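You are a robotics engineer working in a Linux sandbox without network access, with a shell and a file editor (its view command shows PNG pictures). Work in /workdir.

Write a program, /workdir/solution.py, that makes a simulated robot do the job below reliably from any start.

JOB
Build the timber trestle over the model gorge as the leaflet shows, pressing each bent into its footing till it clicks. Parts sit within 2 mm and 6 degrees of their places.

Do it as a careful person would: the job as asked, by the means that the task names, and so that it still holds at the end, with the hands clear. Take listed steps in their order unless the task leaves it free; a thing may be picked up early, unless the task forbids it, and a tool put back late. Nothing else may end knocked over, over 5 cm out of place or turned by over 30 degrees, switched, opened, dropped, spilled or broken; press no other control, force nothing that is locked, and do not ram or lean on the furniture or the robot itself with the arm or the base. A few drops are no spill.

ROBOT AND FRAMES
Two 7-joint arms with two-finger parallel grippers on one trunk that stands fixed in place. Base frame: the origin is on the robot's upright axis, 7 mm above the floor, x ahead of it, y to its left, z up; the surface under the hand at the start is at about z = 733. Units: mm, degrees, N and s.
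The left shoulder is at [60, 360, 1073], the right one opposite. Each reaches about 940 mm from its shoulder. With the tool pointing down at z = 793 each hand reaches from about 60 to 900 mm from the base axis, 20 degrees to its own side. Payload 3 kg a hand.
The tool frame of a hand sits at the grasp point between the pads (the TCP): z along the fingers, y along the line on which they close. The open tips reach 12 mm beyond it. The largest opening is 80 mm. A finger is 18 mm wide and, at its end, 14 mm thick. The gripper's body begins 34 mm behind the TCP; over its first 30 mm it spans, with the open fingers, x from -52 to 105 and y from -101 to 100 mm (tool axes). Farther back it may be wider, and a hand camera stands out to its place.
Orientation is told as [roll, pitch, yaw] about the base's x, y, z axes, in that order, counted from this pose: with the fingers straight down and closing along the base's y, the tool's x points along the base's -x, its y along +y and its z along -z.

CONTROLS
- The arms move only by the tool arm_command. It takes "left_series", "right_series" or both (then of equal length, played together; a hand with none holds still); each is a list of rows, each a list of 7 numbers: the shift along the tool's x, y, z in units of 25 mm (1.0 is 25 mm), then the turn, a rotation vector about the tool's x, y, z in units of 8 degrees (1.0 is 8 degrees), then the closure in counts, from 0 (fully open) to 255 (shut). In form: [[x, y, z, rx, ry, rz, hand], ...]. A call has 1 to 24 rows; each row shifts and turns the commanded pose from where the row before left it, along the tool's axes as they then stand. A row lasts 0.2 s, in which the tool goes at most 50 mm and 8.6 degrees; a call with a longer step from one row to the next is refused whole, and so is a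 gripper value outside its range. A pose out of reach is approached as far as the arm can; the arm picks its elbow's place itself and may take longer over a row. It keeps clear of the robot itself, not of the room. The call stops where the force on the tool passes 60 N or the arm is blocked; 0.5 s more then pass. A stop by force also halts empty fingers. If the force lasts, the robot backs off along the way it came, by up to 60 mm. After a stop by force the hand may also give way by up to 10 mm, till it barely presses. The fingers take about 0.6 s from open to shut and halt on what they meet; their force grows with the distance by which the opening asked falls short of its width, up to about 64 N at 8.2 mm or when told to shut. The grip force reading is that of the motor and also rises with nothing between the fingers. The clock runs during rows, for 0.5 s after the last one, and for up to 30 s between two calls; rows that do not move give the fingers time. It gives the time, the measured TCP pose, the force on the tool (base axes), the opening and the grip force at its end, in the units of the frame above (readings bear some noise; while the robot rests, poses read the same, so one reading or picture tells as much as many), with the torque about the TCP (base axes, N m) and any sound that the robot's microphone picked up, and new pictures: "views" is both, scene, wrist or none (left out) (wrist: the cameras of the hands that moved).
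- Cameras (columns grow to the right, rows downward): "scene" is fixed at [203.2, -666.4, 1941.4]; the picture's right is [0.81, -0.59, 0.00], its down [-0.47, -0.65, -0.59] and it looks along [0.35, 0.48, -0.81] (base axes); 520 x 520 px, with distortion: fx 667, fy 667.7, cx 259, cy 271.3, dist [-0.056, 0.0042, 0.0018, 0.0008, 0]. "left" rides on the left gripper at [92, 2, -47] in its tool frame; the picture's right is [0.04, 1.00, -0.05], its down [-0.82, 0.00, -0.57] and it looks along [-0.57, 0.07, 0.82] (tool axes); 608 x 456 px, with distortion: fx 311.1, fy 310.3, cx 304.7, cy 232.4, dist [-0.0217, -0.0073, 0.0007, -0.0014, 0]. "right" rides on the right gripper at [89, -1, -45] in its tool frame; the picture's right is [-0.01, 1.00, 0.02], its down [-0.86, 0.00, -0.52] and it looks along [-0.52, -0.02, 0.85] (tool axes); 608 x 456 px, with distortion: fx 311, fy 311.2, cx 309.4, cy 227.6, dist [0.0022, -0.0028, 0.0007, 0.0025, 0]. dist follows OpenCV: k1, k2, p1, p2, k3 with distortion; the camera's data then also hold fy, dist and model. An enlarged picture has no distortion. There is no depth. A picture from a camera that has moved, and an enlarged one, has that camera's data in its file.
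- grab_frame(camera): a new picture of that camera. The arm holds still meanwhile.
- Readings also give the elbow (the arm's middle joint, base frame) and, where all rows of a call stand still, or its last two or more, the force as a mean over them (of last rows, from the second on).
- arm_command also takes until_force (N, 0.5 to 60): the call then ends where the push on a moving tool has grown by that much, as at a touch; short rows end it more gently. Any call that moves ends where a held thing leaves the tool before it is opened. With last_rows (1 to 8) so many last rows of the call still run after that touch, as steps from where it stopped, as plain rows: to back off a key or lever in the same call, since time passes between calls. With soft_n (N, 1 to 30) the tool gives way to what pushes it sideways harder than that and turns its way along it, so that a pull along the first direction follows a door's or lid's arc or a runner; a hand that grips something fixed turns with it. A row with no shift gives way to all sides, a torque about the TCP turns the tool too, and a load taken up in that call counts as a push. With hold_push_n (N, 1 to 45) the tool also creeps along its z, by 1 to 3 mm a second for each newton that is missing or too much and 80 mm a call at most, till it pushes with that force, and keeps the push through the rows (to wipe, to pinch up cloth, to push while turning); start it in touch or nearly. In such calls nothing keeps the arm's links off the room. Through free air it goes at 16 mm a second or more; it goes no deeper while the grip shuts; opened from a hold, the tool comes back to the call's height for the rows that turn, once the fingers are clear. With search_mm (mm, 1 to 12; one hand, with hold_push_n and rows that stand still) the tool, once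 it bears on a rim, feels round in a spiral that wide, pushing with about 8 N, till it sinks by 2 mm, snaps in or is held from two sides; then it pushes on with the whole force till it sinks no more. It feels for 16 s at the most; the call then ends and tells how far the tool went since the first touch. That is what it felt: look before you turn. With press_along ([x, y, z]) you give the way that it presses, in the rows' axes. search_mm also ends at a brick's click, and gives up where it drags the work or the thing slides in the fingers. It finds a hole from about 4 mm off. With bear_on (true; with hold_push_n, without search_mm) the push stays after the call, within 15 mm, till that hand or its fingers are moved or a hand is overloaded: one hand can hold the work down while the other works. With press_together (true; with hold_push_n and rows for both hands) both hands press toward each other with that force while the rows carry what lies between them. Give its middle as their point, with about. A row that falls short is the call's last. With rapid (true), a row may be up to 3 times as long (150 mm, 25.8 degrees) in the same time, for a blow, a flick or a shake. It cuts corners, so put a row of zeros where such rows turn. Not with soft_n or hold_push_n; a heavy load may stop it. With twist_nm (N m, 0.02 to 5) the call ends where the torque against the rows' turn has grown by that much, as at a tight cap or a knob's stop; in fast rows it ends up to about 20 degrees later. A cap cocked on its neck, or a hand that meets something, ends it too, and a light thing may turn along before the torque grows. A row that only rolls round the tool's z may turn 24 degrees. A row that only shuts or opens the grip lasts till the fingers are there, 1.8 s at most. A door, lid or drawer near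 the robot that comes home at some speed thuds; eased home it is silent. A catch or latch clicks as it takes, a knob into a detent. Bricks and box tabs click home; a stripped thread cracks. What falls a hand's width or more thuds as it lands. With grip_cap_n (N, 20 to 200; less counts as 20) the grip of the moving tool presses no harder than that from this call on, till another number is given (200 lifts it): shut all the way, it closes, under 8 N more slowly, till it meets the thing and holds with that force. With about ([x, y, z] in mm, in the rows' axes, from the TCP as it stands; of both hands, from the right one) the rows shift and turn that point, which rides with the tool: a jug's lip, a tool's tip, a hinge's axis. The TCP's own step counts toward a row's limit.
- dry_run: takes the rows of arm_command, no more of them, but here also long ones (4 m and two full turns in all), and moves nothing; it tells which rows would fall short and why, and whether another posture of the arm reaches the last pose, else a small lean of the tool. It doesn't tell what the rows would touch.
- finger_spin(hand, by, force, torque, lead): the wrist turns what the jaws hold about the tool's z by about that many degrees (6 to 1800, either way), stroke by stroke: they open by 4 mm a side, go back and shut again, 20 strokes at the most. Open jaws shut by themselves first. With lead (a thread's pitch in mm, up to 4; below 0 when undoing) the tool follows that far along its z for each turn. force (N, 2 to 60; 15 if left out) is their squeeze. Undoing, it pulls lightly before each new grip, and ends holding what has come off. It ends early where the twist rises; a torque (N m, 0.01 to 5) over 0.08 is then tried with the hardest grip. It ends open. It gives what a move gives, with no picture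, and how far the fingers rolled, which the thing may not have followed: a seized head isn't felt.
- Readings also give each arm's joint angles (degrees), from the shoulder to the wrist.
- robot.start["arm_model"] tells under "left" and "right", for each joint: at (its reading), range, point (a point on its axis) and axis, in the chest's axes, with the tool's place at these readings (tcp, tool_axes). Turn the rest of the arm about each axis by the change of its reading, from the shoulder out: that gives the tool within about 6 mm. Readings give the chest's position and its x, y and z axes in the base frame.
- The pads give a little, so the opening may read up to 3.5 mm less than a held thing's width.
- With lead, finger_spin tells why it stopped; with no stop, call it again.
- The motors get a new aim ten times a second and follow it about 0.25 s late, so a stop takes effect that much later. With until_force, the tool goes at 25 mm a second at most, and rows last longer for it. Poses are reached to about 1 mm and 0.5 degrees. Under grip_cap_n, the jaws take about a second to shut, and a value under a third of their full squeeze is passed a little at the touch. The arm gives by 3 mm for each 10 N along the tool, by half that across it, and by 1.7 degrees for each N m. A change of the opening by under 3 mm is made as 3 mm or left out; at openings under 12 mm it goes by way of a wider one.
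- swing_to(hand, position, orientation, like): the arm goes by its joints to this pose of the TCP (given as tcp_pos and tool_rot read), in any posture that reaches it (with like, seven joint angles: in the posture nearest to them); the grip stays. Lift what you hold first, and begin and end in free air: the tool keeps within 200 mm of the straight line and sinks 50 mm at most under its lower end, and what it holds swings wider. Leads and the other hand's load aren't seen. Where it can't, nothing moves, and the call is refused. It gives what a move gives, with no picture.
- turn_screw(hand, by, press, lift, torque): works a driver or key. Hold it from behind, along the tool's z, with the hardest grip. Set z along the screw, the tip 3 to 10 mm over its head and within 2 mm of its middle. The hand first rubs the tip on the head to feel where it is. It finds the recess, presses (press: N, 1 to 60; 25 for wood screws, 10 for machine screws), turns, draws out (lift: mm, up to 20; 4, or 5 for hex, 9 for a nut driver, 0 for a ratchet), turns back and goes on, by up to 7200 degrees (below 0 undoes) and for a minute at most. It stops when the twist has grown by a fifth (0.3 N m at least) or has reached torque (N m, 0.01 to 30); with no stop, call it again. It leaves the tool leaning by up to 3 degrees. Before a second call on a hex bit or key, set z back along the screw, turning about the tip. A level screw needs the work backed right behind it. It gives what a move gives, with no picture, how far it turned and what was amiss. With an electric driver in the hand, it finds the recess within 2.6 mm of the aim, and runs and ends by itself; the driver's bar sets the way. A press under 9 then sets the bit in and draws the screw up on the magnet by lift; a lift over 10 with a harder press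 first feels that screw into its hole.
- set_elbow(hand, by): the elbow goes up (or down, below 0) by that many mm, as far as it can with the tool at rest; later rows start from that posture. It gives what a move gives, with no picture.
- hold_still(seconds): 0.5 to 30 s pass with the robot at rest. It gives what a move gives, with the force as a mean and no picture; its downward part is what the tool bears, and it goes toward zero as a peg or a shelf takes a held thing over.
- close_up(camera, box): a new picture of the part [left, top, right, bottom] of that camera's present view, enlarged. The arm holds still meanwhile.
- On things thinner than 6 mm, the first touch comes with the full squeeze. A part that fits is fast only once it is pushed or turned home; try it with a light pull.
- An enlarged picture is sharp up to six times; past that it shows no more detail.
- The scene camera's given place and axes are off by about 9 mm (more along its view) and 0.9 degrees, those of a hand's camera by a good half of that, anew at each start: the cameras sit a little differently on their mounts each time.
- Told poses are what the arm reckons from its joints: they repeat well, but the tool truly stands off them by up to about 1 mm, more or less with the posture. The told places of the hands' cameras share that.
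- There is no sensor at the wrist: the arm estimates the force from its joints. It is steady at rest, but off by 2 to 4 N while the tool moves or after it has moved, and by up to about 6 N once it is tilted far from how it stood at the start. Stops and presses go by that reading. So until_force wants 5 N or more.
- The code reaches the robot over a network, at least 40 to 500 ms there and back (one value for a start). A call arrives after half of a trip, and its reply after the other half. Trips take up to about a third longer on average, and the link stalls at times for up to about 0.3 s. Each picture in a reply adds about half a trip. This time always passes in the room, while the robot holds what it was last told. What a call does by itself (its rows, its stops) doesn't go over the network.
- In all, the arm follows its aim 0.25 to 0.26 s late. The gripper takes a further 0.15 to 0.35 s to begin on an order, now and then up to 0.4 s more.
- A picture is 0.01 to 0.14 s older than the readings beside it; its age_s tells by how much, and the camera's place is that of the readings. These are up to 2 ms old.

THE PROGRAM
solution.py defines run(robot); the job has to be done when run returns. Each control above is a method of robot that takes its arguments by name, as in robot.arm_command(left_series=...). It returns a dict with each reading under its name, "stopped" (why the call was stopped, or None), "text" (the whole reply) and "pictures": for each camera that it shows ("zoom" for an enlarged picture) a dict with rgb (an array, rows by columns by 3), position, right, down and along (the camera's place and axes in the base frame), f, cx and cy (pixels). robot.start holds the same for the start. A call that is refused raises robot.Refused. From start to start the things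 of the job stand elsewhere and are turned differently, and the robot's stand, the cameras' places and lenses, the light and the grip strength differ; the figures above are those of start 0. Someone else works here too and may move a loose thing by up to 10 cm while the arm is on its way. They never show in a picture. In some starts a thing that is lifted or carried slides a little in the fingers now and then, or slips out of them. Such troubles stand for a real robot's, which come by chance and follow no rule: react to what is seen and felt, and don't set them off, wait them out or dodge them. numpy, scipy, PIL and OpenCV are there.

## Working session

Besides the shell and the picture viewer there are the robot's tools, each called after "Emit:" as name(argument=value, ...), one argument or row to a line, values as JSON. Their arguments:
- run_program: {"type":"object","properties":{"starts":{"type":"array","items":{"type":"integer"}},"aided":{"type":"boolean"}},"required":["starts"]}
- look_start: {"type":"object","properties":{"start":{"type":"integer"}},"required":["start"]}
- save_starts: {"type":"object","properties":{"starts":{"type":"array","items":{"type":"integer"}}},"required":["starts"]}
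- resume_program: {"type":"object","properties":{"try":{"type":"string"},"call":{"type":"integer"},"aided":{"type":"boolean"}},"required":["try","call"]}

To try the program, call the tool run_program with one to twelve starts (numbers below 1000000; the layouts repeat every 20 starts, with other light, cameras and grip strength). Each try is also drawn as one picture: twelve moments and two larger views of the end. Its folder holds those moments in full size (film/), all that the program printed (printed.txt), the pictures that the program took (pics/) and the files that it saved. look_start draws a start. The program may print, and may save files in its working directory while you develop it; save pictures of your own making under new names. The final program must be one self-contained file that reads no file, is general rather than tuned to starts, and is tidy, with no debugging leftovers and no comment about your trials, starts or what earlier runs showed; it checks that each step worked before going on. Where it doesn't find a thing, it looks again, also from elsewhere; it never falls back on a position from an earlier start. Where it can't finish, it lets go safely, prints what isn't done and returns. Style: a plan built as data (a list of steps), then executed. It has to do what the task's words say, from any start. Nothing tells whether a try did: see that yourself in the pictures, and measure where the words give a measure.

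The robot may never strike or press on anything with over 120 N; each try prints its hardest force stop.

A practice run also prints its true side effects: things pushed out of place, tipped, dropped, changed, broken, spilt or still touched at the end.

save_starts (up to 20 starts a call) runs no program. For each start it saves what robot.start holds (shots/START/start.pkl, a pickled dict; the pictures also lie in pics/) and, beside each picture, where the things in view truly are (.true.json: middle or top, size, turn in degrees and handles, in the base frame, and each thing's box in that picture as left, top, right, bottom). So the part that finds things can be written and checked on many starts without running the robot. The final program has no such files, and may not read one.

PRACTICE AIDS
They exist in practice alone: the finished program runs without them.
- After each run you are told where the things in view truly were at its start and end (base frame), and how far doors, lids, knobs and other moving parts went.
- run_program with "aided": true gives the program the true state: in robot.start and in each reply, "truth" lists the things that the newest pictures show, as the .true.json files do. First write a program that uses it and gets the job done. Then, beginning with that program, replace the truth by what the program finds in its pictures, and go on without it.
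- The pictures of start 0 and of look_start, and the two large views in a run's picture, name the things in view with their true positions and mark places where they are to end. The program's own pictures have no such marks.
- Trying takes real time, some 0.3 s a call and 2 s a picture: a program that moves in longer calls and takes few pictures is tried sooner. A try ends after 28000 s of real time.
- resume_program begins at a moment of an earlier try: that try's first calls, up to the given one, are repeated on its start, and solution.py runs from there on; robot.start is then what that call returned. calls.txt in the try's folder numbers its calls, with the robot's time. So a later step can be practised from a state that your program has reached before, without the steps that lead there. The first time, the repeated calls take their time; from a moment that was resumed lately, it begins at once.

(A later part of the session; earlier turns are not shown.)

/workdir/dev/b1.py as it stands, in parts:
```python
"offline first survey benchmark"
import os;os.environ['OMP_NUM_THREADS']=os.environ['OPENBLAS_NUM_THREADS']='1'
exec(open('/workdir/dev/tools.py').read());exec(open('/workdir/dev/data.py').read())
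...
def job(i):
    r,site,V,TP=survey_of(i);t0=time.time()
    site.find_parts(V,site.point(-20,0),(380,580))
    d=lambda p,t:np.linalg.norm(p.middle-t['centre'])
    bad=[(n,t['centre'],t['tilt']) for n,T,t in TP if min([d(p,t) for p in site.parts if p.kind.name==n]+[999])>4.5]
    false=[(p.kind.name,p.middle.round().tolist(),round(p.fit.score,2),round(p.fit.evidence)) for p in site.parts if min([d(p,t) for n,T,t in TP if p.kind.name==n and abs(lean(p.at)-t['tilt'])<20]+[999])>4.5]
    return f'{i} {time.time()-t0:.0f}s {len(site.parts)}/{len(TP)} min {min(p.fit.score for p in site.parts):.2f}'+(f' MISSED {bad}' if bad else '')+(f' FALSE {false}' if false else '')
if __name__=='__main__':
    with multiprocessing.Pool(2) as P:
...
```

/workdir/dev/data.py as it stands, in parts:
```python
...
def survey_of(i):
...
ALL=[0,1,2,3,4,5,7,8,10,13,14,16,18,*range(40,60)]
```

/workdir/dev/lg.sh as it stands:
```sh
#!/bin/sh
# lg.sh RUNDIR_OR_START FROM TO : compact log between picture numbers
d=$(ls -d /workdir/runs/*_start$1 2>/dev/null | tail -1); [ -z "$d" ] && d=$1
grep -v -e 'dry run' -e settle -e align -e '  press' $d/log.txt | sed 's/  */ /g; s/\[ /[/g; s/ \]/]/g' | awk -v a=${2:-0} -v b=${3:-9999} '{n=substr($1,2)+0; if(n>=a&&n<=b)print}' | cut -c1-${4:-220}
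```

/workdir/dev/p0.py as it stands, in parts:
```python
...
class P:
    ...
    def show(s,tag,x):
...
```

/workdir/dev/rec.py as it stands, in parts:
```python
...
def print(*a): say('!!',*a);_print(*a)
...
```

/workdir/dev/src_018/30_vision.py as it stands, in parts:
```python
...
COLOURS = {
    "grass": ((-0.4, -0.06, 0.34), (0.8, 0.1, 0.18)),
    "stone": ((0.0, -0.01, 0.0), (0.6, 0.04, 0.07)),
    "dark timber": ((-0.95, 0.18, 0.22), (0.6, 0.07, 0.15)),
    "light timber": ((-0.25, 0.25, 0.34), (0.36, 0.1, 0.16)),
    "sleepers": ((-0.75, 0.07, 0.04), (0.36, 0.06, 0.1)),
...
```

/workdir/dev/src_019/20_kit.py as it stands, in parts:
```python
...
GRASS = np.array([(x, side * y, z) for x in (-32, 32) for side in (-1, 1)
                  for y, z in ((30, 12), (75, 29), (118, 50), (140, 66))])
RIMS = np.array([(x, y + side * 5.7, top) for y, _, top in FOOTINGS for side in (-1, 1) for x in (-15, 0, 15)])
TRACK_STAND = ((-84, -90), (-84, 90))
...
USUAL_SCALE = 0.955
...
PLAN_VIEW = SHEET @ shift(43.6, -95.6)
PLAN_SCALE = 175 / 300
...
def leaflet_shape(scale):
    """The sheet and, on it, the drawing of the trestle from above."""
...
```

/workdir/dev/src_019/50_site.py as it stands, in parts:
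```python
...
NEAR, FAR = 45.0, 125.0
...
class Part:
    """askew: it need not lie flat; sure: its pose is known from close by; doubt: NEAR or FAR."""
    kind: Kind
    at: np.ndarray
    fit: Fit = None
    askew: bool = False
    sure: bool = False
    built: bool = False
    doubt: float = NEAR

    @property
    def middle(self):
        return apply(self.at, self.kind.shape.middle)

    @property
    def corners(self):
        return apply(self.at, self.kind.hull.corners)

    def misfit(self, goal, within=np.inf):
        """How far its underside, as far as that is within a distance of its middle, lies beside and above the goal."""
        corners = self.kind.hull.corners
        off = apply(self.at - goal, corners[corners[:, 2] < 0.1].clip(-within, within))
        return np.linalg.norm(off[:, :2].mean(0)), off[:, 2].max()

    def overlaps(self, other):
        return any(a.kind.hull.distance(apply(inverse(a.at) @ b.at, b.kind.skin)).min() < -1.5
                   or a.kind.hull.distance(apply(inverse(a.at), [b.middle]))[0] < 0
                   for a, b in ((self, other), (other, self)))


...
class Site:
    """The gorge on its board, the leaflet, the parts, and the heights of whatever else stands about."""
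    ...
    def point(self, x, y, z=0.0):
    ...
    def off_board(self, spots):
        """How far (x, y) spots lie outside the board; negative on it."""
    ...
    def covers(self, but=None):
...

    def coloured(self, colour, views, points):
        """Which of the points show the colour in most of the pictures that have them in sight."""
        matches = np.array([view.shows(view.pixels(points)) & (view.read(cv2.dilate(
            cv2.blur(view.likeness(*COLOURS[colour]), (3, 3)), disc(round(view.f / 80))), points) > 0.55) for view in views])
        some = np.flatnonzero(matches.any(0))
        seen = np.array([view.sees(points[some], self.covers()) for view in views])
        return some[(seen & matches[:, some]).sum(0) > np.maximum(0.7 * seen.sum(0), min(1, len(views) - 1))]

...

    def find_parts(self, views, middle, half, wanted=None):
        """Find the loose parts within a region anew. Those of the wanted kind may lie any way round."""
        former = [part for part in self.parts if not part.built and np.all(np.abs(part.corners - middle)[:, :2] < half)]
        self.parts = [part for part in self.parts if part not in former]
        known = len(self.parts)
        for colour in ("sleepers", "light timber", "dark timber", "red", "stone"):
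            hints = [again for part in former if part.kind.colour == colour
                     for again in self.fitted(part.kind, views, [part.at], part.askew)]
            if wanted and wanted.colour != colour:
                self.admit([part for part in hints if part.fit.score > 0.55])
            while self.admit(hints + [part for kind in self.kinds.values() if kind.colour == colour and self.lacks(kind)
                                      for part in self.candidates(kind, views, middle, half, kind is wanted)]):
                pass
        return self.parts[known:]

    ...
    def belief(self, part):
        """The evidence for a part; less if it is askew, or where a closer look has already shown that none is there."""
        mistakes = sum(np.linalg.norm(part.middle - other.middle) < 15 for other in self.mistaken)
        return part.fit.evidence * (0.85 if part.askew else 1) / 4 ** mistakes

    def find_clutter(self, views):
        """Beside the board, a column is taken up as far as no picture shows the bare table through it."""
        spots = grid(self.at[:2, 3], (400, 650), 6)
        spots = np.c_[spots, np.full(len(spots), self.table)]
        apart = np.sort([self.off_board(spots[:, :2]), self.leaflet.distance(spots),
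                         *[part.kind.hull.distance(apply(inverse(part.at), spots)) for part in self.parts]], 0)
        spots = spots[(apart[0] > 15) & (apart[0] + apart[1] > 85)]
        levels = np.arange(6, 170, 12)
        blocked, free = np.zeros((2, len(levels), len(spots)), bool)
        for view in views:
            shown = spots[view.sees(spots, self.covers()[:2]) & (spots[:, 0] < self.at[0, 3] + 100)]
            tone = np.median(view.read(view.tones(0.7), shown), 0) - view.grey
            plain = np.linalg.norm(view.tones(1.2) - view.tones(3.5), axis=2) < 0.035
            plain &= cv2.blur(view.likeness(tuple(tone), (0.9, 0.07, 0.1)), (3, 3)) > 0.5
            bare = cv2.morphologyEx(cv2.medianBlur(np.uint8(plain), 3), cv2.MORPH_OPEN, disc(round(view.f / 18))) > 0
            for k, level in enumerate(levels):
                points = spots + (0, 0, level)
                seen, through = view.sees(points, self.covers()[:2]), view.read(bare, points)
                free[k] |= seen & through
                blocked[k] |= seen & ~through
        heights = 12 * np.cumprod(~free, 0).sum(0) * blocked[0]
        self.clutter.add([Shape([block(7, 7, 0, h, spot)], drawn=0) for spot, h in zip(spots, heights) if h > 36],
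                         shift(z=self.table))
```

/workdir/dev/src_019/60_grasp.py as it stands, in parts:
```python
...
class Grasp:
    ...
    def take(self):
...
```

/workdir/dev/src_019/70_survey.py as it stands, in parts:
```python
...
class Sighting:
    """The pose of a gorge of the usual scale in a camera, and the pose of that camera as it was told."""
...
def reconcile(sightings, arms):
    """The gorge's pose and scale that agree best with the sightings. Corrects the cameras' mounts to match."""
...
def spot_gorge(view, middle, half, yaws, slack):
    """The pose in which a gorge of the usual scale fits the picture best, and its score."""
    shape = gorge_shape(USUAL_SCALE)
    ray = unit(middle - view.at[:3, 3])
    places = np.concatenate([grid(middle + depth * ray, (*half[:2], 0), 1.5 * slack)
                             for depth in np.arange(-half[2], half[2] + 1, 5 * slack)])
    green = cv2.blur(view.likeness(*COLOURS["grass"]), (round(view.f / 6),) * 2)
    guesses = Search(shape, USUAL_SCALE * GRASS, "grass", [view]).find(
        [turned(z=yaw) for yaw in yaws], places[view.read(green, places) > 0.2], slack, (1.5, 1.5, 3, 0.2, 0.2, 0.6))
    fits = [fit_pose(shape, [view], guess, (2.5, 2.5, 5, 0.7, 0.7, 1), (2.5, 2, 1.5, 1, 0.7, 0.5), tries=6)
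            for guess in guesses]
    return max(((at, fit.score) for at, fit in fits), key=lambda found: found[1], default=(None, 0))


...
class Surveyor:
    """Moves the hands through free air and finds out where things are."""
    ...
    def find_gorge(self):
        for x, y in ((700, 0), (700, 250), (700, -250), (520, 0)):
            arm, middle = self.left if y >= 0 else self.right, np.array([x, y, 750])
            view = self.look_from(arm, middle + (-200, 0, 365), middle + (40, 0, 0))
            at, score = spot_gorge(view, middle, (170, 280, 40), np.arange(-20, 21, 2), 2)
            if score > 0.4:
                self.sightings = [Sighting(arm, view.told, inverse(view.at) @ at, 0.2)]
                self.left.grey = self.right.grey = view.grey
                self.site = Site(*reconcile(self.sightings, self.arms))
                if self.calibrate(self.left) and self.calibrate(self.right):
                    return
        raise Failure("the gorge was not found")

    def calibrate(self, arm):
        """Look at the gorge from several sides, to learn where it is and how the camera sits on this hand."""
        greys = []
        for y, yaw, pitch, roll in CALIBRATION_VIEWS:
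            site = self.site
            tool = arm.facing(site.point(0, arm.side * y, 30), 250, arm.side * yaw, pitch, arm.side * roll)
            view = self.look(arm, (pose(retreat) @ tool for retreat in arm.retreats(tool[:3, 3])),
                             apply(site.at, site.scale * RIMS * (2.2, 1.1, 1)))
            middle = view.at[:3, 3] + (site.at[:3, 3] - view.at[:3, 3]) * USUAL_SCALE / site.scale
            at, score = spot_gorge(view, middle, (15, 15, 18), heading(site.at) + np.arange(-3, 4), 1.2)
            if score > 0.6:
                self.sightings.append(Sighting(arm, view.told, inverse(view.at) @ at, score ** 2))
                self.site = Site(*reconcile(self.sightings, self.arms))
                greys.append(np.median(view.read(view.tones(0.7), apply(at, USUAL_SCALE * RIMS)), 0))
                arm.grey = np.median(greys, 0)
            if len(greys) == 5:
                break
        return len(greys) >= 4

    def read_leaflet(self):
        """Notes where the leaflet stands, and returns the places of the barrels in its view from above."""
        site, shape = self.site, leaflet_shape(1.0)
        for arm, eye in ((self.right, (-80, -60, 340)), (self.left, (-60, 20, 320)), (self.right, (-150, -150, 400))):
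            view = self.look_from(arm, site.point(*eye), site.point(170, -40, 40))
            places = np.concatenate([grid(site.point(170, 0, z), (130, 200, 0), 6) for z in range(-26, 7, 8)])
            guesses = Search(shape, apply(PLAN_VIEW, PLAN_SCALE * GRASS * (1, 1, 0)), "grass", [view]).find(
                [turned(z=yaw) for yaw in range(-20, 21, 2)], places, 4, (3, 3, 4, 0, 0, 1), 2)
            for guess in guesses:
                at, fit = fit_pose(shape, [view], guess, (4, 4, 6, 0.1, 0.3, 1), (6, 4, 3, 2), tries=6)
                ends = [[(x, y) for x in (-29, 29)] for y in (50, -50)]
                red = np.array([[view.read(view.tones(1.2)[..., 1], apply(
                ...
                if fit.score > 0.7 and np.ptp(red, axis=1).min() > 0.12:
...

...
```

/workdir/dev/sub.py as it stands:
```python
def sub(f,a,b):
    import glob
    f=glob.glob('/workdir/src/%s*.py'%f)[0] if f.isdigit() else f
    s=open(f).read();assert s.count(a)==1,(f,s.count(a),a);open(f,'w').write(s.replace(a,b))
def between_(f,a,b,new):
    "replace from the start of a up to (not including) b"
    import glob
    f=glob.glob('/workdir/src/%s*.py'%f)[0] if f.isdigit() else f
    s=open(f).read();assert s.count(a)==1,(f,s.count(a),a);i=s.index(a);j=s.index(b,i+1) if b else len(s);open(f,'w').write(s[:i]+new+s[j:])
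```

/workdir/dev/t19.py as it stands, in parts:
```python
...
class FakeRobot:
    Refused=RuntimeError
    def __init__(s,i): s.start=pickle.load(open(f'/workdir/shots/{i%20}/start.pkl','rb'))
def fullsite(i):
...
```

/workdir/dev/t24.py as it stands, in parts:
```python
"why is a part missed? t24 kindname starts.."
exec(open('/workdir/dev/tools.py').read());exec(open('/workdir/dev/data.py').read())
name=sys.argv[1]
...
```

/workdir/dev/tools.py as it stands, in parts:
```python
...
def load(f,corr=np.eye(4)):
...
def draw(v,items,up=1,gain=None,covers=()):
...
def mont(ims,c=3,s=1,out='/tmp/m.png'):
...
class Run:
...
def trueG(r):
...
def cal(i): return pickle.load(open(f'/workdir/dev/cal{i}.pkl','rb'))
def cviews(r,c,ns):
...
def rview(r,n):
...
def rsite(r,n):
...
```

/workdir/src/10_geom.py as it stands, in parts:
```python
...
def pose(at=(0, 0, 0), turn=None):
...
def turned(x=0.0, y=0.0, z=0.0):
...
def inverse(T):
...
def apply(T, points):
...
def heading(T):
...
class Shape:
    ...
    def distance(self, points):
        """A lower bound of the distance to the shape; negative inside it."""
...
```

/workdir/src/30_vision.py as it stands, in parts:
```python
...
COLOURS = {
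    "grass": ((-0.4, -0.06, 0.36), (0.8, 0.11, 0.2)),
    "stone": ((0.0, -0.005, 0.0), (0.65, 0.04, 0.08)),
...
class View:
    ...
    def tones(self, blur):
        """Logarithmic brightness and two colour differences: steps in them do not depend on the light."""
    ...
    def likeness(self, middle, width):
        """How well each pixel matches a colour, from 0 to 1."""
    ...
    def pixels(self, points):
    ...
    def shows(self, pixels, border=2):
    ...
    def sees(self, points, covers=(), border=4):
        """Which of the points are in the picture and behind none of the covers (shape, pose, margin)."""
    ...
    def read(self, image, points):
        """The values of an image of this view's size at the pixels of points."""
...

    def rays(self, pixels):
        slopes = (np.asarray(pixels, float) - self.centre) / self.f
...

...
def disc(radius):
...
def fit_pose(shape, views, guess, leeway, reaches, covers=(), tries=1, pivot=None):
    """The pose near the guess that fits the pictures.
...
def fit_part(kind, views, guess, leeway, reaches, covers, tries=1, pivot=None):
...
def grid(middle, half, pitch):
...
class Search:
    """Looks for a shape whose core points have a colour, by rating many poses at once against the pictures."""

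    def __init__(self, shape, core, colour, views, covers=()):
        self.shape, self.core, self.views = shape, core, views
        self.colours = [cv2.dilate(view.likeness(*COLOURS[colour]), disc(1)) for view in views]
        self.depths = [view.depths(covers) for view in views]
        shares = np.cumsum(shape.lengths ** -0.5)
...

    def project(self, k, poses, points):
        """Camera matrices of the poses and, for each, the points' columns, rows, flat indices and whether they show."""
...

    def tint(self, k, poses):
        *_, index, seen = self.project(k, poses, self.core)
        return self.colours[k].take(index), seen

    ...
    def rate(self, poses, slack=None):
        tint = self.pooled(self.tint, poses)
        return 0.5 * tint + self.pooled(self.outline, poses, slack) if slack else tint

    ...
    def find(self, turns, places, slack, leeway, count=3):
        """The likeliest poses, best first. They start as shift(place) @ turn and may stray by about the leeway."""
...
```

View /tmp/m.png

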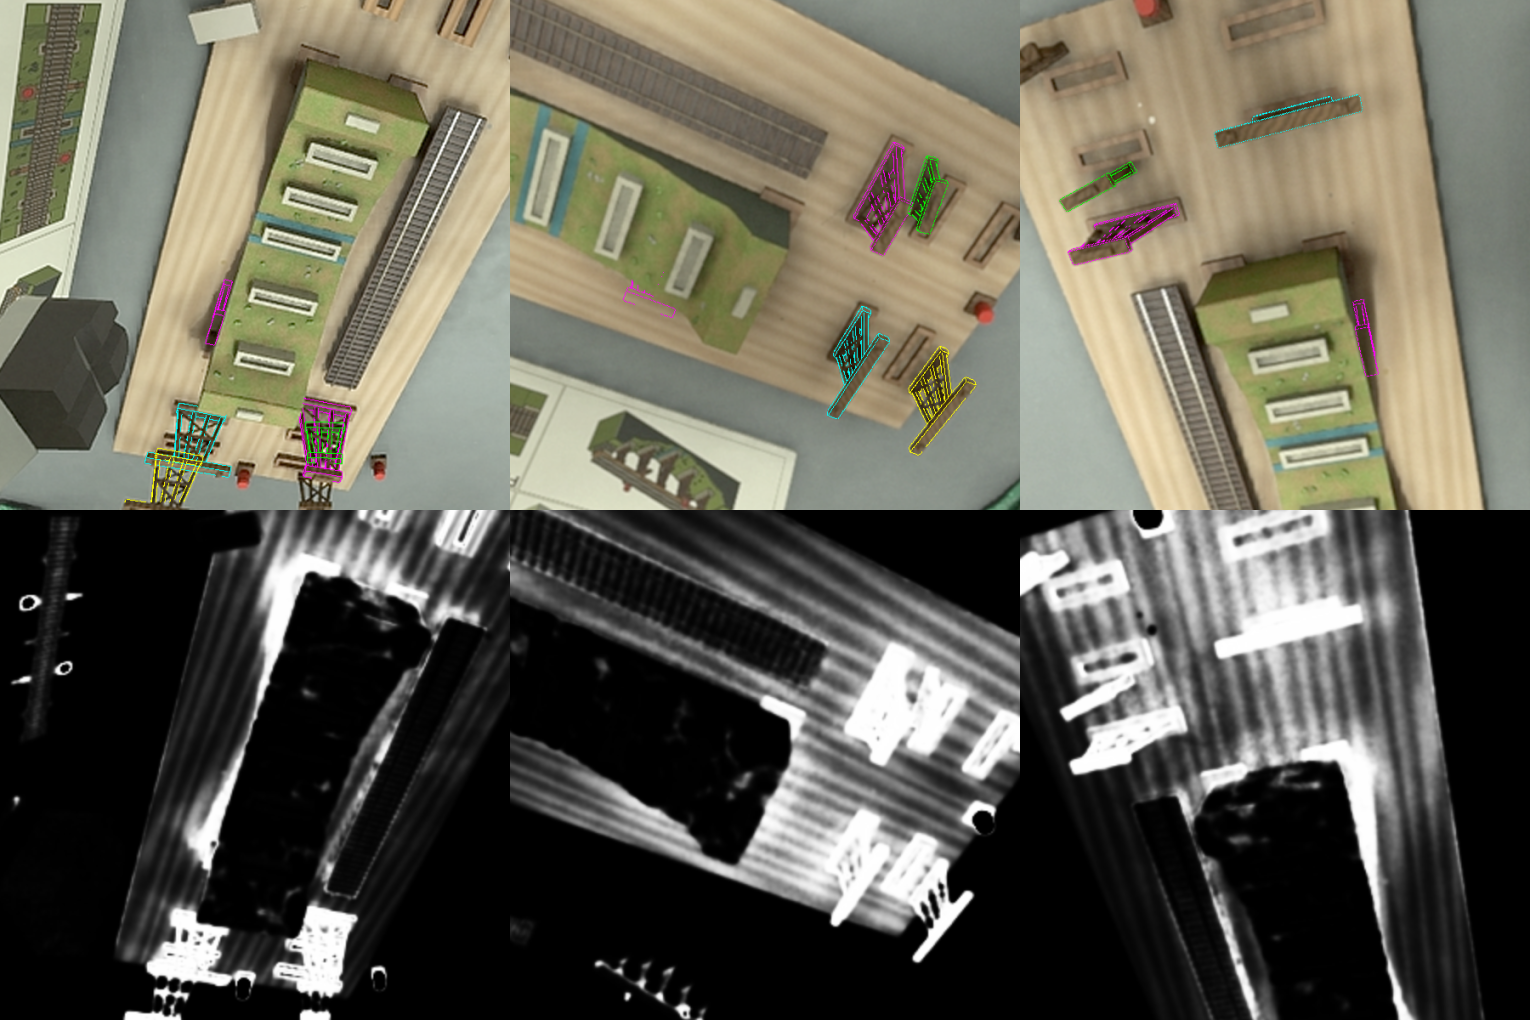

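```bash
cd /workdir && python - <<'E'
exec(open('/workdir/dev/sub.py').read())
sub('30','''    """Looks for a shape whose core points have a colour, by rating many poses at once against the pictures."""

    def __init__(self, shape, core, colour, views, covers=()):
        self.shape, self.core, self.views = shape, core, views
        self.colours = [cv2.dilate(view.likeness(*COLOURS[colour]), disc(1)) for view in views]
''','''    """Looks for a shape by rating many poses at once. masks: for each view, where the shape's core points may show."""

    def __init__(self, shape, core, views, masks, covers=()):
        self.shape, self.core, self.views = shape, core, views
        self.masks = [cv2.dilate(mask, disc(1)) for mask in masks]
''')
sub('30','self.colours[k].take','self.masks[k].take')
sub('30','return 0.5 * tint +','return 0.8 * tint +')
sub('30','''    def project(self, k, poses, points):''','''    def promising(self, points):
        """Which of the points lie near the masks in most of the pictures that have them in sight."""
        seen, matched = np.zeros((2, len(points)))
        for k, (view, mask) in enumerate(zip(self.views, self.masks)):
            *_, (index,), (shows,) = self.project(k, np.eye(4)[None], points)
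            seen += shows
            matched += shows & (cv2.dilate(cv2.blur(mask, (5, 5)), disc(round(view.f / 80))).take(index) > 0.6)
        return matched > np.maximum(0.7 * seen, min(1, len(self.views) - 1))

    def project(self, k, poses, points):''')
between_('50','    def coloured(','    def find_parts','''    def search(self, kind, views):
        """A search for parts of a kind by what has their colour and is unlike the bare board."""
        board, masks = apply(self.at, grid((*self.board.middle[:2], 0), (115, 290, 0), 8)), []
        for view in views:
            masks.append(view.likeness(*COLOURS[kind.colour]))
            if len(bare := board[view.sees(board, self.covers())]) > 60:
                tone = np.median(view.read(view.tones(0.7), bare), 0) - view.grey
                masks[-1] = masks[-1] * (1 - view.likeness(tuple(tone.round(2)), (0.36, 0.04, 0.06)))
        return Search(kind.sketch, kind.core, views, masks, self.covers())

    def fitted(self, kind, search, guesses, askew=False):
        """Parts fitted to the pictures from the guesses, but for those that lie inside something else."""
        turn, parts = np.degrees(2 / kind.shape.radius), []
        leeway = (2, 2, 3, turn, turn, turn) if askew else (2, 2, 0.7, 0.2 * turn, 0.2 * turn, turn)
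        for guess in guesses:
            at, fit = fit_part(kind, search.views, guess, leeway, (4, 2.5, 1.5, 1, 0.7), self.covers(), 4 if askew else 1)
            inside = min(shape.distance(apply(inverse(self.at) @ at, kind.skin)).min() for shape in (self.bulk, self.board))
            part = Part(kind, at, fit, search.rate(at[None])[0], askew)
            if inside > -4 and fit.score > 0.4 and not any(map(part.overlaps, self.parts)):
                parts.append(part)
        return parts

    def resting(self, kind, search, middle, half, rests):
        """Poses in which a part of a kind may be lying flat on the board or the table."""
        spots = grid(middle[:2], half, 4)
        outside = self.off_board(spots)
        raised = kind.raised * np.all(np.abs(spots - self.point(*np.mean(TRACK_STAND, 0))[:2]) < (22, 70), 1)
        places = np.r_[np.c_[spots, np.full(len(spots), self.table)][outside > 0],
                       np.c_[spots, self.at[2, 3] + raised][outside < 4]]
        turn = np.degrees(2 / kind.shape.radius)
        guesses = []
        for rest in rests:
            some = search.promising(places + apply(rest, kind.core.mean(0)) * (0, 0, 1))
            sweep = 360 / len(kind.twins) if rest is kind.rests[0] else 360
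            turns = [turned(z=yaw) @ rest for yaw in np.arange(0, sweep, 2 * turn)]
            guesses += search.find(turns, places[some], 2.5, (2, 2, 0, 0, 0, turn), 2 if kind.raised else 6)
        return guesses

    def leaning(self, kind, search, middle, half):
        """Poses in which a part of a kind may be lying any way round, on whatever it has come to rest."""
        points = grid((*middle[:2], self.table + 60), (*half, 58), 5)
        points = points[search.promising(points)]
        points = points[self.board.distance(apply(inverse(self.at), points)) > 2]
        turns = [pose(turn=R) @ pose(-kind.core.mean(0)) for R in Rotation.random(2500, random_state=0).as_matrix()]
        return search.find(turns, np.random.default_rng(0).permutation(points)[:400], 3, (2, 2, 3, 6, 6, 6), 8)

    def candidates(self, kind, views, middle, half, thorough):
        search = self.search(kind, views)
        usual = len(kind.rests) if kind.shape.radius < 26 else 1
        flat = self.resting(kind, search, middle, half, kind.rests[:usual])
        found = self.fitted(kind, search, flat)

        def unclear():
            return thorough and not any(part.fit.score > 0.7 for part in found)

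        if unclear():
            fallen = self.resting(kind, search, middle, half, kind.rests[usual:])
            found += self.fitted(kind, search, fallen)
            if unclear():
                found += self.fitted(kind, search, flat + fallen + self.leaning(kind, search, middle, half), askew=True)
        return found

''')
sub('50','self.fitted(part.kind, views, [part.at], part.askew)','self.fitted(part.kind, self.search(part.kind, views), [part.at], part.askew)')
sub('50','''    """askew: it need not lie flat; sure: its pose is known from close by; doubt: NEAR or FAR."""''','''    """tint: how well its colour matched; askew: it need not lie flat; sure: its pose is known from close by."""''')
sub('50','''    fit: Fit = None
''','''    fit: Fit = None
    tint: float = 1.0
''')
sub('50','return part.fit.evidence * (0.85','return part.fit.evidence * part.tint ** 2 * (0.85')
sub('70','''    green = cv2.blur(view.likeness(*COLOURS["grass"]), (round(view.f / 6),) * 2)
    guesses = Search(shape, USUAL_SCALE * GRASS, "grass", [view]).find(''','''    grass = view.likeness(*COLOURS["grass"])
    green = cv2.blur(grass, (round(view.f / 6),) * 2)
    guesses = Search(shape, USUAL_SCALE * GRASS, [view], [grass]).find(''')
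sub('70','''            guesses = Search(shape, apply(PLAN_VIEW, PLAN_SCALE * GRASS * (1, 1, 0)), "grass", [view]).find(
                [turned(z=yaw) for yaw in range(-20, 21, 2)], places, 4, (3, 3, 4, 0, 0, 1), 2)
            for guess in guesses:''','''            search = Search(shape, apply(PLAN_VIEW, PLAN_SCALE * GRASS * (1, 1, 0)), [view], [view.likeness(*COLOURS["grass"])])
            for guess in search.find([turned(z=yaw) for yaw in range(-20, 21, 2)], places, 4, (3, 3, 4, 0, 0, 1), 2):''')
sub('dev/b1.py','round(p.fit.score,2),round(p.fit.evidence))','round(p.fit.score,2),round(p.fit.evidence),round(float(p.tint),2))')
sub('dev/b1.py',"for p in site.parts):.2f}'","for p in site.parts):.2f} t{min(p.tint for p in site.parts):.2f}'")
E
time python dev/b1.py
```

```text
0 23s 13/13 min 0.57 t0.87 | 1 22s 13/13 min 0.67 t0.85 | 2 20s 13/13 min 0.67 t0.83 | 3 36s 13/13 min 0.58 t0.82 | 4 26s 13/13 min 0.51 t0.77 | 5 22s 13/13 min 0.65 t0.83 | 7 21s 13/13 min 0.57 t0.88 | 8 17s 13/13 min 0.64 t0.70 | 10 18s 13/13 min 0.67 t0.78 | 13 21s 13/13 min 0.62 t0.79 | 14 30s 12/13 min 0.62 t0.82 MISSED [('abutment', [853.0, -74.0, 756.0], 25)]
16 23s 13/13 min 0.64 t0.86 | 18 22s 13/13 min 0.62 t0.89 | 40 18s 12/13 min 0.74 t0.85 MISSED [('platform', [490.0, -77.0, 742.0], 0)]
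41 19s 13/13 min 0.62 t0.83 | 42 20s 13/13 min 0.63 t0.90 | 43 18s 13/13 min 0.67 t0.86 | 44 17s 13/13 min 0.67 t0.83 | 45 21s 13/13 min 0.52 t0.88 | 46 16s 13/13 min 0.67 t0.91 | 47 18s 13/13 min 0.67 t0.59 | 48 19s 13/13 min 0.64 t0.85 | 49 20s 13/13 min 0.58 t0.84 | 50 18s 13/13 min 0.69 t0.89 | 51 19s 13/13 min 0.68 t0.77 | 52 20s 13/13 min 0.69 t0.77 | 53 19s 13/13 min 0.72 t0.87 | 54 25s 13/13 min 0.47 t0.68 MISSED [('abutment', [853.0, -74.0, 756.0], 24)] FALSE [('abutment', [924.0, -197.0, 758.0], 0.47, 99, 0.68)]
55 18s 13/13 min 0.75 t0.86 | 56 20s 13/13 min 0.75 t0.86 FALSE [('abutment', [876.0, -423.0, 754.0], 0.82, 668, 0.89)]
57 26s 13/13 min 0.57 t0.91 | 58 16s 13/13 min 0.78 t0.88 | 59 20s 13/13 min 0.66 t0.86 | 
real	5m59.559s
user	11m33.292s
sys	0m2.959s
```

```bash
cd /workdir && python - <<'E'
exec(open('/workdir/dev/sub.py').read())
sub('30','"grass": ((-0.4, -0.06, 0.36), (0.8, 0.11, 0.2)),','"grass": ((-0.5, -0.04, 0.35), (0.62, 0.11, 0.2)),')
sub('70','''                self.sightings = [Sighting(arm, view.told, inverse(view.at) @ at, 0.2)]
                self.left.grey = self.right.grey = view.grey
                self.site = Site(*reconcile(self.sightings, self.arms))
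''','''                self.site, self.sightings = Site(pose(at[:3, 3]) @ turned(z=heading(at)), USUAL_SCALE), []
''')
sub('70','''            middle = view.at[:3, 3] + (site.at[:3, 3] - view.at[:3, 3]) * USUAL_SCALE / site.scale
''','''            view.grey = view.tone(apply(site.at, site.scale * GRASS * (0.6, 1, 1))) - COLOURS["grass"][0]
            middle = view.at[:3, 3] + (site.at[:3, 3] - view.at[:3, 3]) * USUAL_SCALE / site.scale
''')
sub('70','greys.append(np.median(view.read(view.tones(0.7), apply(at, USUAL_SCALE * RIMS)), 0))','greys.append(view.tone(apply(at, USUAL_SCALE * RIMS)))')
sub('30','''    def rays(self, pixels):''','''    def tone(self, points):
        """The usual tone of those of the points that are in the picture."""
        shown = self.shows(self.pixels(points))
        return np.median(self.read(self.tones(0.7), points[shown | ~shown.any()]), 0)

    def rays(self, pixels):''')
sub('50','''                tone = np.median(view.read(view.tones(0.7), bare), 0) - view.grey
                masks[-1] = masks[-1] * (1 - view.likeness(tuple(tone.round(2)), (0.36, 0.04, 0.06)))''','''                masks[-1] = masks[-1] * (1 - view.likeness(tuple((view.tone(bare) - view.grey).round(2)), (0.36, 0.04, 0.06)))''')
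sub('50','''            tone = np.median(view.read(view.tones(0.7), shown), 0) - view.grey
''','''            tone = view.tone(shown) - view.grey
''')
E
cat > dev/b3.py <<'E'
"offline gorge finding, calibration and leaflet on recorded pictures"
import os;os.environ['OMP_NUM_THREADS']=os.environ['OPENBLAS_NUM_THREADS']='1'
exec(open('/workdir/dev/tools.py').read());exec(open('/workdir/dev/data.py').read())
import time,multiprocessing;cv2.setNumThreads(1)
class FakeRobot:
    Refused=RuntimeError
    def __init__(s,i): s.start=pickle.load(open(f'/workdir/shots/{i%20}/start.pkl','rb'))
def job(i):
    r=Run(i);old='site' not in r.log[0];t0=time.time()
    seq=[1,2,3,4,5,6,10,11,12,13,14,18] if old else list(range(1,len(r.log)+1))
    if not old: r.extra=[t for e in r.log[:12] for t in e['truth']]
    S=Surveyor(FakeRobot(i))
    def look(arm,*a):
        while r.log[seq[0]-1]['arm']!=arm.name: seq.pop(0)
        v=r.view(seq.pop(0),arm.correction)
        if arm.grey is not None: v.grey=arm.grey
        return v
    S.look=look;G,s=trueG(r)
    try: S.find_gorge();o=''
    except Exception as e: o=repr(e)
    o+=f'{i} {S.site.at[:3,3]-G[:3,3]} {S.site.scale-s:.3f} {min(x.weight for x in S.sightings)**.5:.2f} {len(S.sightings)} '
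    try: o+=str(S.read_leaflet())
    except Exception as e: o+=repr(e)
    return o+f' {time.time()-t0:.0f}s'
if __name__=='__main__':
    with multiprocessing.Pool(2) as P:
        for l in P.imap(job,list(map(int,sys.argv[1:])) or ALL+[9,12]): print(l,flush=True)
E
time python dev/b3.py
```

```text
0 [-0.21 -0.33 -0.47] 0.001 0.87 10 [(-29, 50), (29, -50)] 10s
1 [ 0.56 -0.68  0.59] -0.000 0.94 10 [(-29, 50), (29, -50)] 9s
2 [ 0.56 -0.42 -1.38] 0.000 0.94 10 [(-29, 50), (29, -50)] 9s
3 [ 0.72  0.4  -0.65] 0.002 0.92 10 [(-29, 50), (29, -50)] 9s
4 [ 0.6   0.19 -0.48] -0.002 0.85 10 [(-29, 50), (29, -50)] 9s
5 [-0.27 -0.36 -0.66] -0.002 0.92 10 [(-29, 50), (29, -50)] 10s
7 [-0.12  0.17 -0.36] 0.002 0.92 10 [(-29, 50), (29, -50)] 9s
8 [ 0.29  0.55 -0.21] -0.000 0.93 10 [(-29, 50), (29, -50)] 8s
10 [-0.17 -0.67 -0.25] -0.002 0.93 10 [(-29, 50), (29, -50)] 9s
13 [ 0.11  0.73 -1.1 ] -0.001 0.94 10 [(-29, 50), (29, -50)] 8s
14 [ 0.25 -0.31 -0.52] -0.000 0.93 10 [(-29, 50), (29, -50)] 9s
16 [-0.25  0.11 -0.27] -0.002 0.94 10 [(-29, 50), (29, -50)] 8s
18 [-0.01  0.49 -1.13] 0.000 0.93 10 [(-29, 50), (29, -50)] 9s
40 [-0.71  0.71  0.22] -0.013 0.89 10 [(-29, 50), (29, -50)] 9s
41 [-0.16 -0.13 -0.43] -0.001 0.90 10 [(-29, 50), (29, -50)] 9s
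42 [ 0.61  0.2  -0.45] -0.007 0.80 10 [(-29, 50), (29, -50)] 11s
43 [ 0.09 -0.1  -0.29] 0.002 0.68 10 [(-29, 50), (29, -50)] 10s
44 [ 0.21 -0.23 -0.23] -0.004 0.75 10 [(-29, 50), (29, -50)] 11s
45 [-0.74 -0.4  -0.95] 0.000 0.67 10 [(-29, 50), (29, -50)] 11s
46 [-0.02  0.01 -0.18] -0.007 0.79 10 [(-29, 50), (29, -50)] 9s
47 [-0.47  0.13 -0.49] -0.001 0.90 10 [(-29, 50), (29, -50)] 8s
48 [-0.13 -0.7   0.1 ] -0.002 0.87 10 [(-29, 50), (29, -50)] 10s
49 [-0.51 -0.06 -1.02] 0.003 0.69 10 [(-29, 50), (29, -50)] 11s
50 [ 0.48 -0.01 -1.13] 0.014 0.75 10 [(-29, 50), (29, -50)] 10s
51 [-0.02 -0.27 -0.26] -0.007 0.92 10 [(-29, 50), (29, -50)] 8s
52 [ 0.05 -1.14  0.02] 0.001 0.61 10 [(-29, 50), (29, -50)] 11s
53 [ 0.23  0.28 -1.42] 0.005 0.88 10 [(-29, 50), (29, -50)] 10s
54 [ 0.21 -0.03 -0.68] 0.007 0.85 10 [(-29, 50), (29, -50)] 10s
55 [-0.64  0.58 -1.36] 0.004 0.89 10 [(-29, 50), (29, -50)] 9s
56 [-0.05  0.22 -0.28] -0.003 0.83 10 [(-29, 50), (29, -50)] 8s
57 [0.17 0.74 0.08] 0.004 0.73 10 IndexError('list index out of range') 12s
58 [ 0.97 -0.08 -1.02] 0.013 0.90 10 [(-29, 50), (29, -50)] 8s
59 [ 0.48 -0.18 -1.33] 0.006 0.88 10 [(-29, 50), (29, -50)] 9s
9 [-0.37 -0.16 -0.92] -0.002 0.92 10 [(-29, 50), (29, -50)] 9s
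IndexError('list index out of range')12 [-0.32  0.19 -0.19] 0.001 0.94 5 IndexError('list index out of range') 6s
real	2m45.954s
user	5m20.789s
sys	0m2.237s
```

```bash
cd /workdir
cat > /tmp/v.py <<'E'
exec(open('/workdir/dev/tools.py').read());exec(open('/workdir/dev/data.py').read())
r,site,V,TP=survey_of(57);view=cviews(r,cal(57),[18])[0];shape=leaflet_shape(1.)
places = np.concatenate([grid(site.point(170, 0, z), (130, 200, 0), 6) for z in range(-26, 7, 8)])
search = Search(shape, apply(PLAN_VIEW, PLAN_SCALE * GRASS * (1, 1, 0)), [view], [view.likeness(*COLOURS["grass"])])
I=[np.uint8(255*np.dstack([view.likeness(*COLOURS['grass'])]*3))]
for guess in search.find([turned(z=yaw) for yaw in range(-20, 21, 2)], places, 4, (3, 3, 4, 0, 0, 1), 2):
    at, fit = fit_pose(shape, [view], guess, (4, 4, 6, 0.1, 0.3, 1), (6, 4, 3, 2), tries=6);print(fit.score);I.append(draw(view,[(shape,guess),(shape,at)]))
r=Run(16)
for n in (19,20,21):
    v=rview(r,n);S=rsite(r,22);I.append(draw(v,[(p.kind.shape,p.at) for p in S.parts if p.kind.name=='track']))
mont(I,3,.85)
E
python /tmp/v.py; python dev/tr.py 16 track 18 19 21 22 23 30 43
```

```text
0.7725415471045816
0.7838732369483297
18 left [ 768.89   72.   1060.62] -137 80.1 | [665.0, -122.0, 771.0] y-95.0 z[766.0, 775.0] {'tilt': 0}
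19 left [ 633.67 -153.52  981.39] 30 80.1 | [665.0, -122.0, 771.0] y-95.0 z[766.0, 775.0] {'tilt': 0}
21 left [ 665.27 -122.38  967.22] -150 80.1 | [665.0, -122.0, 771.0] y-95.0 z[766.0, 775.0] {'tilt': 0}
22 right [667.29 -91.01 829.71] 85 80.1 | [665.0, -122.0, 771.0] y-95.0 z[766.0, 775.0] {'tilt': 0}
23 right [798.02 -50.41 991.79] -52 79.8 | [553.0, 10.0, 749.0] y-95.0 z[745.0, 753.0] {'tilt': 0}
30 right [ 534.62 -335.53  945.57] -150 79.8 | [553.0, 10.0, 749.0] y-95.0 z[745.0, 753.0] {'tilt': 0}
43 right [ 601.15 -216.41 1092.  ] -33 79.4 | [553.0, 10.0, 749.0] y-95.0 z[745.0, 753.0] {'tilt': 0}
```

View /tmp/m.png

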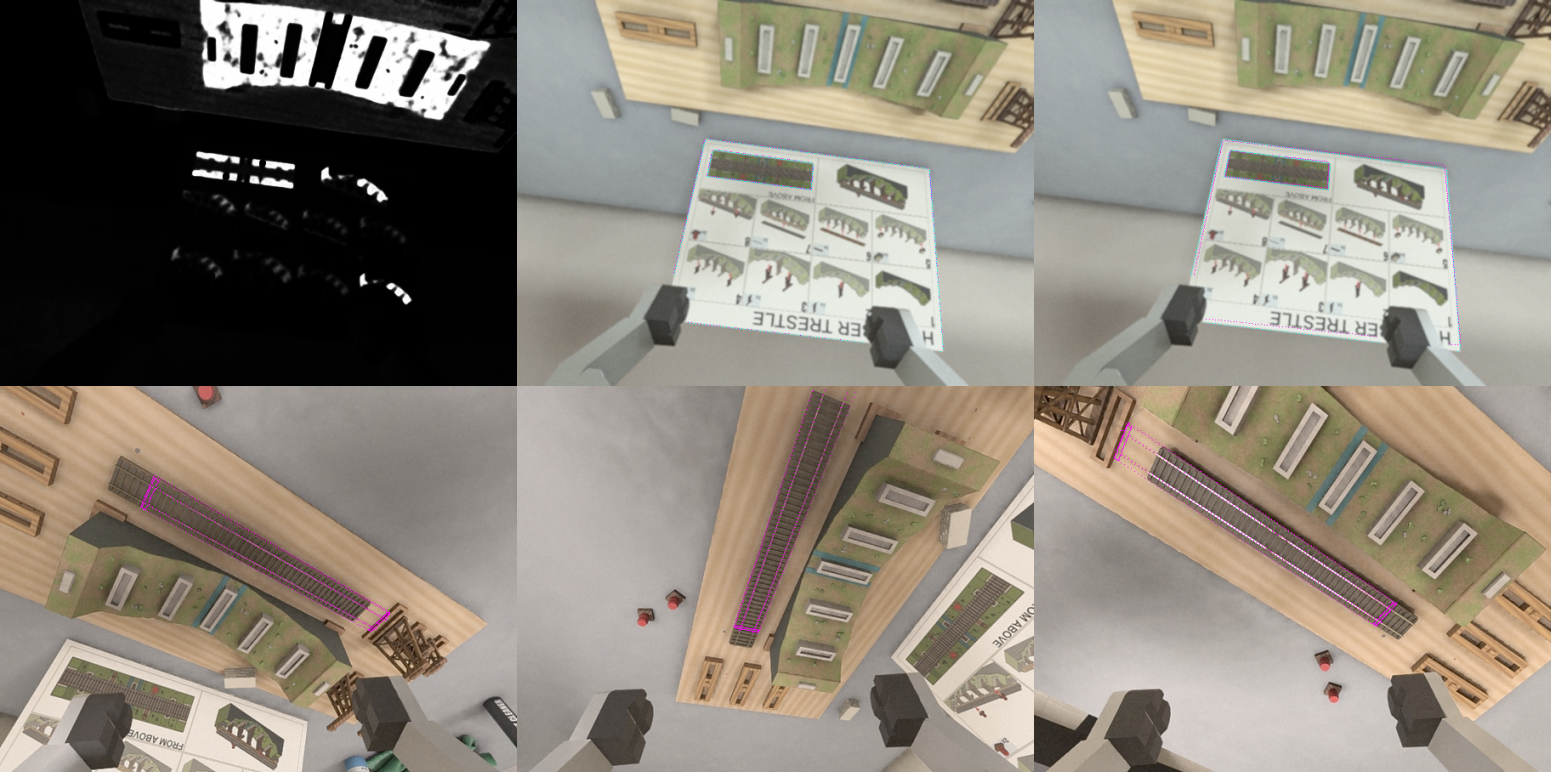

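```bash
cd /workdir && grep -h CHECK runs/01[89]*/log.txt | sed 's/  */ /g' | awk '{print $(NF-1),$NF}' | tr -d '[]' | tr '\n' ';' | cut -c1-1500; echo; n=$(grep -n "check the track" runs/019_start3/log.txt | head -1 | cut -d: -f1); tail -n +$n runs/019_start3/log.txt | head -14 | sed 's/  */ /g' | cut -c1-200; grep -A14 "STEP fit the track" runs/019_start3/log.txt | grep -v -e align -e settle | sed 's/  */ /g' | cut -c1-200; sh dev/lg.sh 14 18 999 260 | grep -e found -e STEP -e '!!' -e GRASP | head -40
```

```text
0.22 0.61;0.44 0.62;0.11 0.44;0.07 0.53;0.16 0.64;0.32 -0.24;0.28 -0.01;0.44 -0.22;0.43 0.56;0.32 0.12;0.11 0.11;0.07 0.84;0.37 0.41;0.5 ;0.1 0.43;0.42 0.17;0.32 -0.12;0.48 0.19;0.6 -0.03;0.81 0.42;0.42 0.24;0.9 ;0.57 0.93;0.63 0.25;0.22 0.62;0.2 0.54;0.4 0.57;0.36 0.32;0.22 0.38;-0.1 ;0.4 0.51;0.27 0.19;0.5 ;0.38 0.59;0.33 0.96;0.2 0.44;0.2 0.41;0.22 0.35;1.27 0.34;0.4 ;0.56 0.15;1.03 0.21;0.21 0.29;0.42 -0.21;0.8 ;0.3 0.65;0.44 0.24;0.26 0.46;0.28 0.46;0.47 0.28;-0.1 ;0.1 0.38;0.7 ;1.88 1.16;0.38 1.05;0.23 0.57;0.33 0.52;0.02 0.36;0.26 0.43;1.28 0.05;0.94 0.33;0.41 -0.48;1.25 -0.14;0.27 0.21;-0.3 ;0.09 0.86;0.48 0.67;0.16 0.57;0.5 ;0.55 0.27;0.29 0.27;0.43 0.41;0.35 0.34;0.1 0.68;0.46 0.41;-0.1 ;

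[223 1583] STEP check the track in the middle
[223 1586] watcher [-123.96 286.45 374.79] [-18.26 -6.15 -69.86]
[226 1590] align [-0.07 0.02 0.16 -0.04 -0.05 -0.06] 0.72 583
[226 1591] align [ 0.11 -0.58 -0.19 -0.01 0.04 -0.03] 0.71 1795
[226 1591] align [-0.11 0.05 0.47 -0.09 -0. -0.01] 0.69 3649
[226 1592] CHECK [-0.04 -0.01 0.14 -0.34 -0.06 -0.13] [0.83 0.58 0.6 ] [1.88 1.16]
[226 1592] !! Setback (check the track in the middle): it does not sit right.
[228 1599] board [-0.13 0.42 0. -0. 0. -0.03] 0.88
[231 1617] found
[237 1657] found
[243 1695] found track[1004, -369, 758]L145:0.83
[249 1717] found
[252 1742] found track[1025, -435, 749]L68:0.58
[252 1742] !! Setback (check the track in the middle): no hand can take it.
[177 1337] STEP fit the track in the middle
[180 1348] found track[462, 1, 743]L0:0.78
[180 1350] GRASP track right 13 from [462. 1. 743.] 0 [-0. -0. 87.] [-0. 0. 87.] 32 12 to [668. -60. 842.] 0
[181 1352] pregrasp 50 [-0.02 0.06 0.07 -0.01 0. 0. ] 0.77
[181 1357] closed [-0.33 -0.02 -0.3 ] 30.7 31.9 [-0.4 0.2 2. ]
[181 1363] watcher [-333.43 248.32 359.15] [-25.79 -19.9 -30.31]
[184 1374] in hand [ 1.01 0.45 -0.15] [ 0.29 -0.24 -0.02] [0.75 0.63 0.63] [111, 414, 289] off [ 0.43 -0.45 25.53] [ 0.2 -0.4 -0.13]
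[18 210] found track[660, 5, 762]L0:0.89 strin[692, -223, 757]L0:0.83 strin[638, -224, 757]L0:0.82 strin[747, -222, 757]L0:0.83 mediu[770, 240, 780]L0:0.75 mediu[763, 273, 780]L0:0.73 tall [645, 201, 786]L0:0.62 short[651, 283, 771]L0:0.64 short[657, 229, 770]
[18 214] STEP clear the track in the middle
[21 237] found track[660, 5, 763]L0:0.69 platf[571, 27, 746]L102:0.67
[21 242] GRASP track left 45 from [660. 5. 763.] 0 [0. -0. -89.] [-0. -0. -89.] 31 12 to [500. 0. 738.] 0
[22 260] STEP clear the abutment on the right
[25 275] found abutm[773, -322, 747]L0:0.85
[28 287] found abutm[920, -185, 748]L90:0.72
[28 287] STEP clear the stringer on the right
[31 302] found strin[747, -222, 757]L0:0.93 strin[692, -223, 757]L0:0.93 strin[638, -224, 757]L0:0.93
[31 305] STEP clear the platform on the right
[34 318] found platf[538, -203, 747]L0:0.90
[37 332] found platf[571, 27, 746]L104:0.90
[37 346] STEP fit the tall bent in the middle
[40 365] found tall [645, 201, 787]L0:0.74 short[657, 229, 770]L0:0.70 short[651, 284, 770]L0:0.66
[40 366] GRASP tall bent left 2 from [645. 201. 787.] 0 [-0. -0. 4.] [-0. 0. 1.] 7 12 to [738. 7. 763.] 0
[47 452] STEP fit the medium bent on the right
[50 462] found mediu[770, 239, 780]L0:0.78 mediu[764, 273, 780]L0:0.77
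[50 464] GRASP medium bent left 5 from [764. 273. 780.] 0 [0. -10. 1.] [0. -10. 1.] 7 12 to [739. -40. 776.] 0
[57 557] STEP fit the medium bent on the left
[57 558] GRASP medium bent left 1 from [770. 239. 780.] 0 [-0. -0. 6.] [0. -0. 1.] 7 12 to [737. 53. 776.] 0
[64 634] STEP fit the short bent on the right
[64 635] GRASP short bent left 10 from [657. 229. 770.] 0 [1. -10. 1.] [0. -10. 1.] 7 12 to [740. -87. 794.] 0
[73 730] STEP fit the short bent on the left
[73 733] GRASP short bent left 1 from [651. 284. 770.] 0 [0. 0. 7.] [-0. 0. 1.] 7 12 to [736. 100. 794.] 0
[80 798] STEP fit the abutment on the left
[80 805] GRASP abutment right 26 from [773. -322. 747.] 0 [-1. -20. 175.] [0. -20. 181.] 19 8 to [736. 136. 813.] 0
[89 851] STEP fit the abutment on the right
[89 852] !! Setback (fit the abutment on the right): no hand can take it.
[94 884] found abutm[921, -176, 747]L0:0.71
[94 885] !! Setback (fit the abutment on the right): no hand can take it.
[99 908] found abutm[921, -176, 747]L0:0.71
[99 909] !! Setback (fit the abutment on the right): no hand can take it.
[104 934] found abutm[921, -176, 747]L0:0.72
[104 935] !! Setback (fit the abutment on the right): no hand can take it.
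[109 957] found abutm[921, -176, 747]L0:0.71
[109 957] !! Setback (fit the abutment on the right): no hand can take it.
[114 981] found abutm[921, -176, 746]L0:0.72
[114 982] !! Setback (fit the abutment on the right): no hand can take it.
[119 1022] found abutm[921, -176, 746]L0:0.73
[119 1023] !! Setback (fit the abutment on the right): no hand can take it.
```

```bash
cd /workdir && python dev/ov.py 14 3 .85 92 93 94 -92 -93 -94
```

```text
(no output)
```

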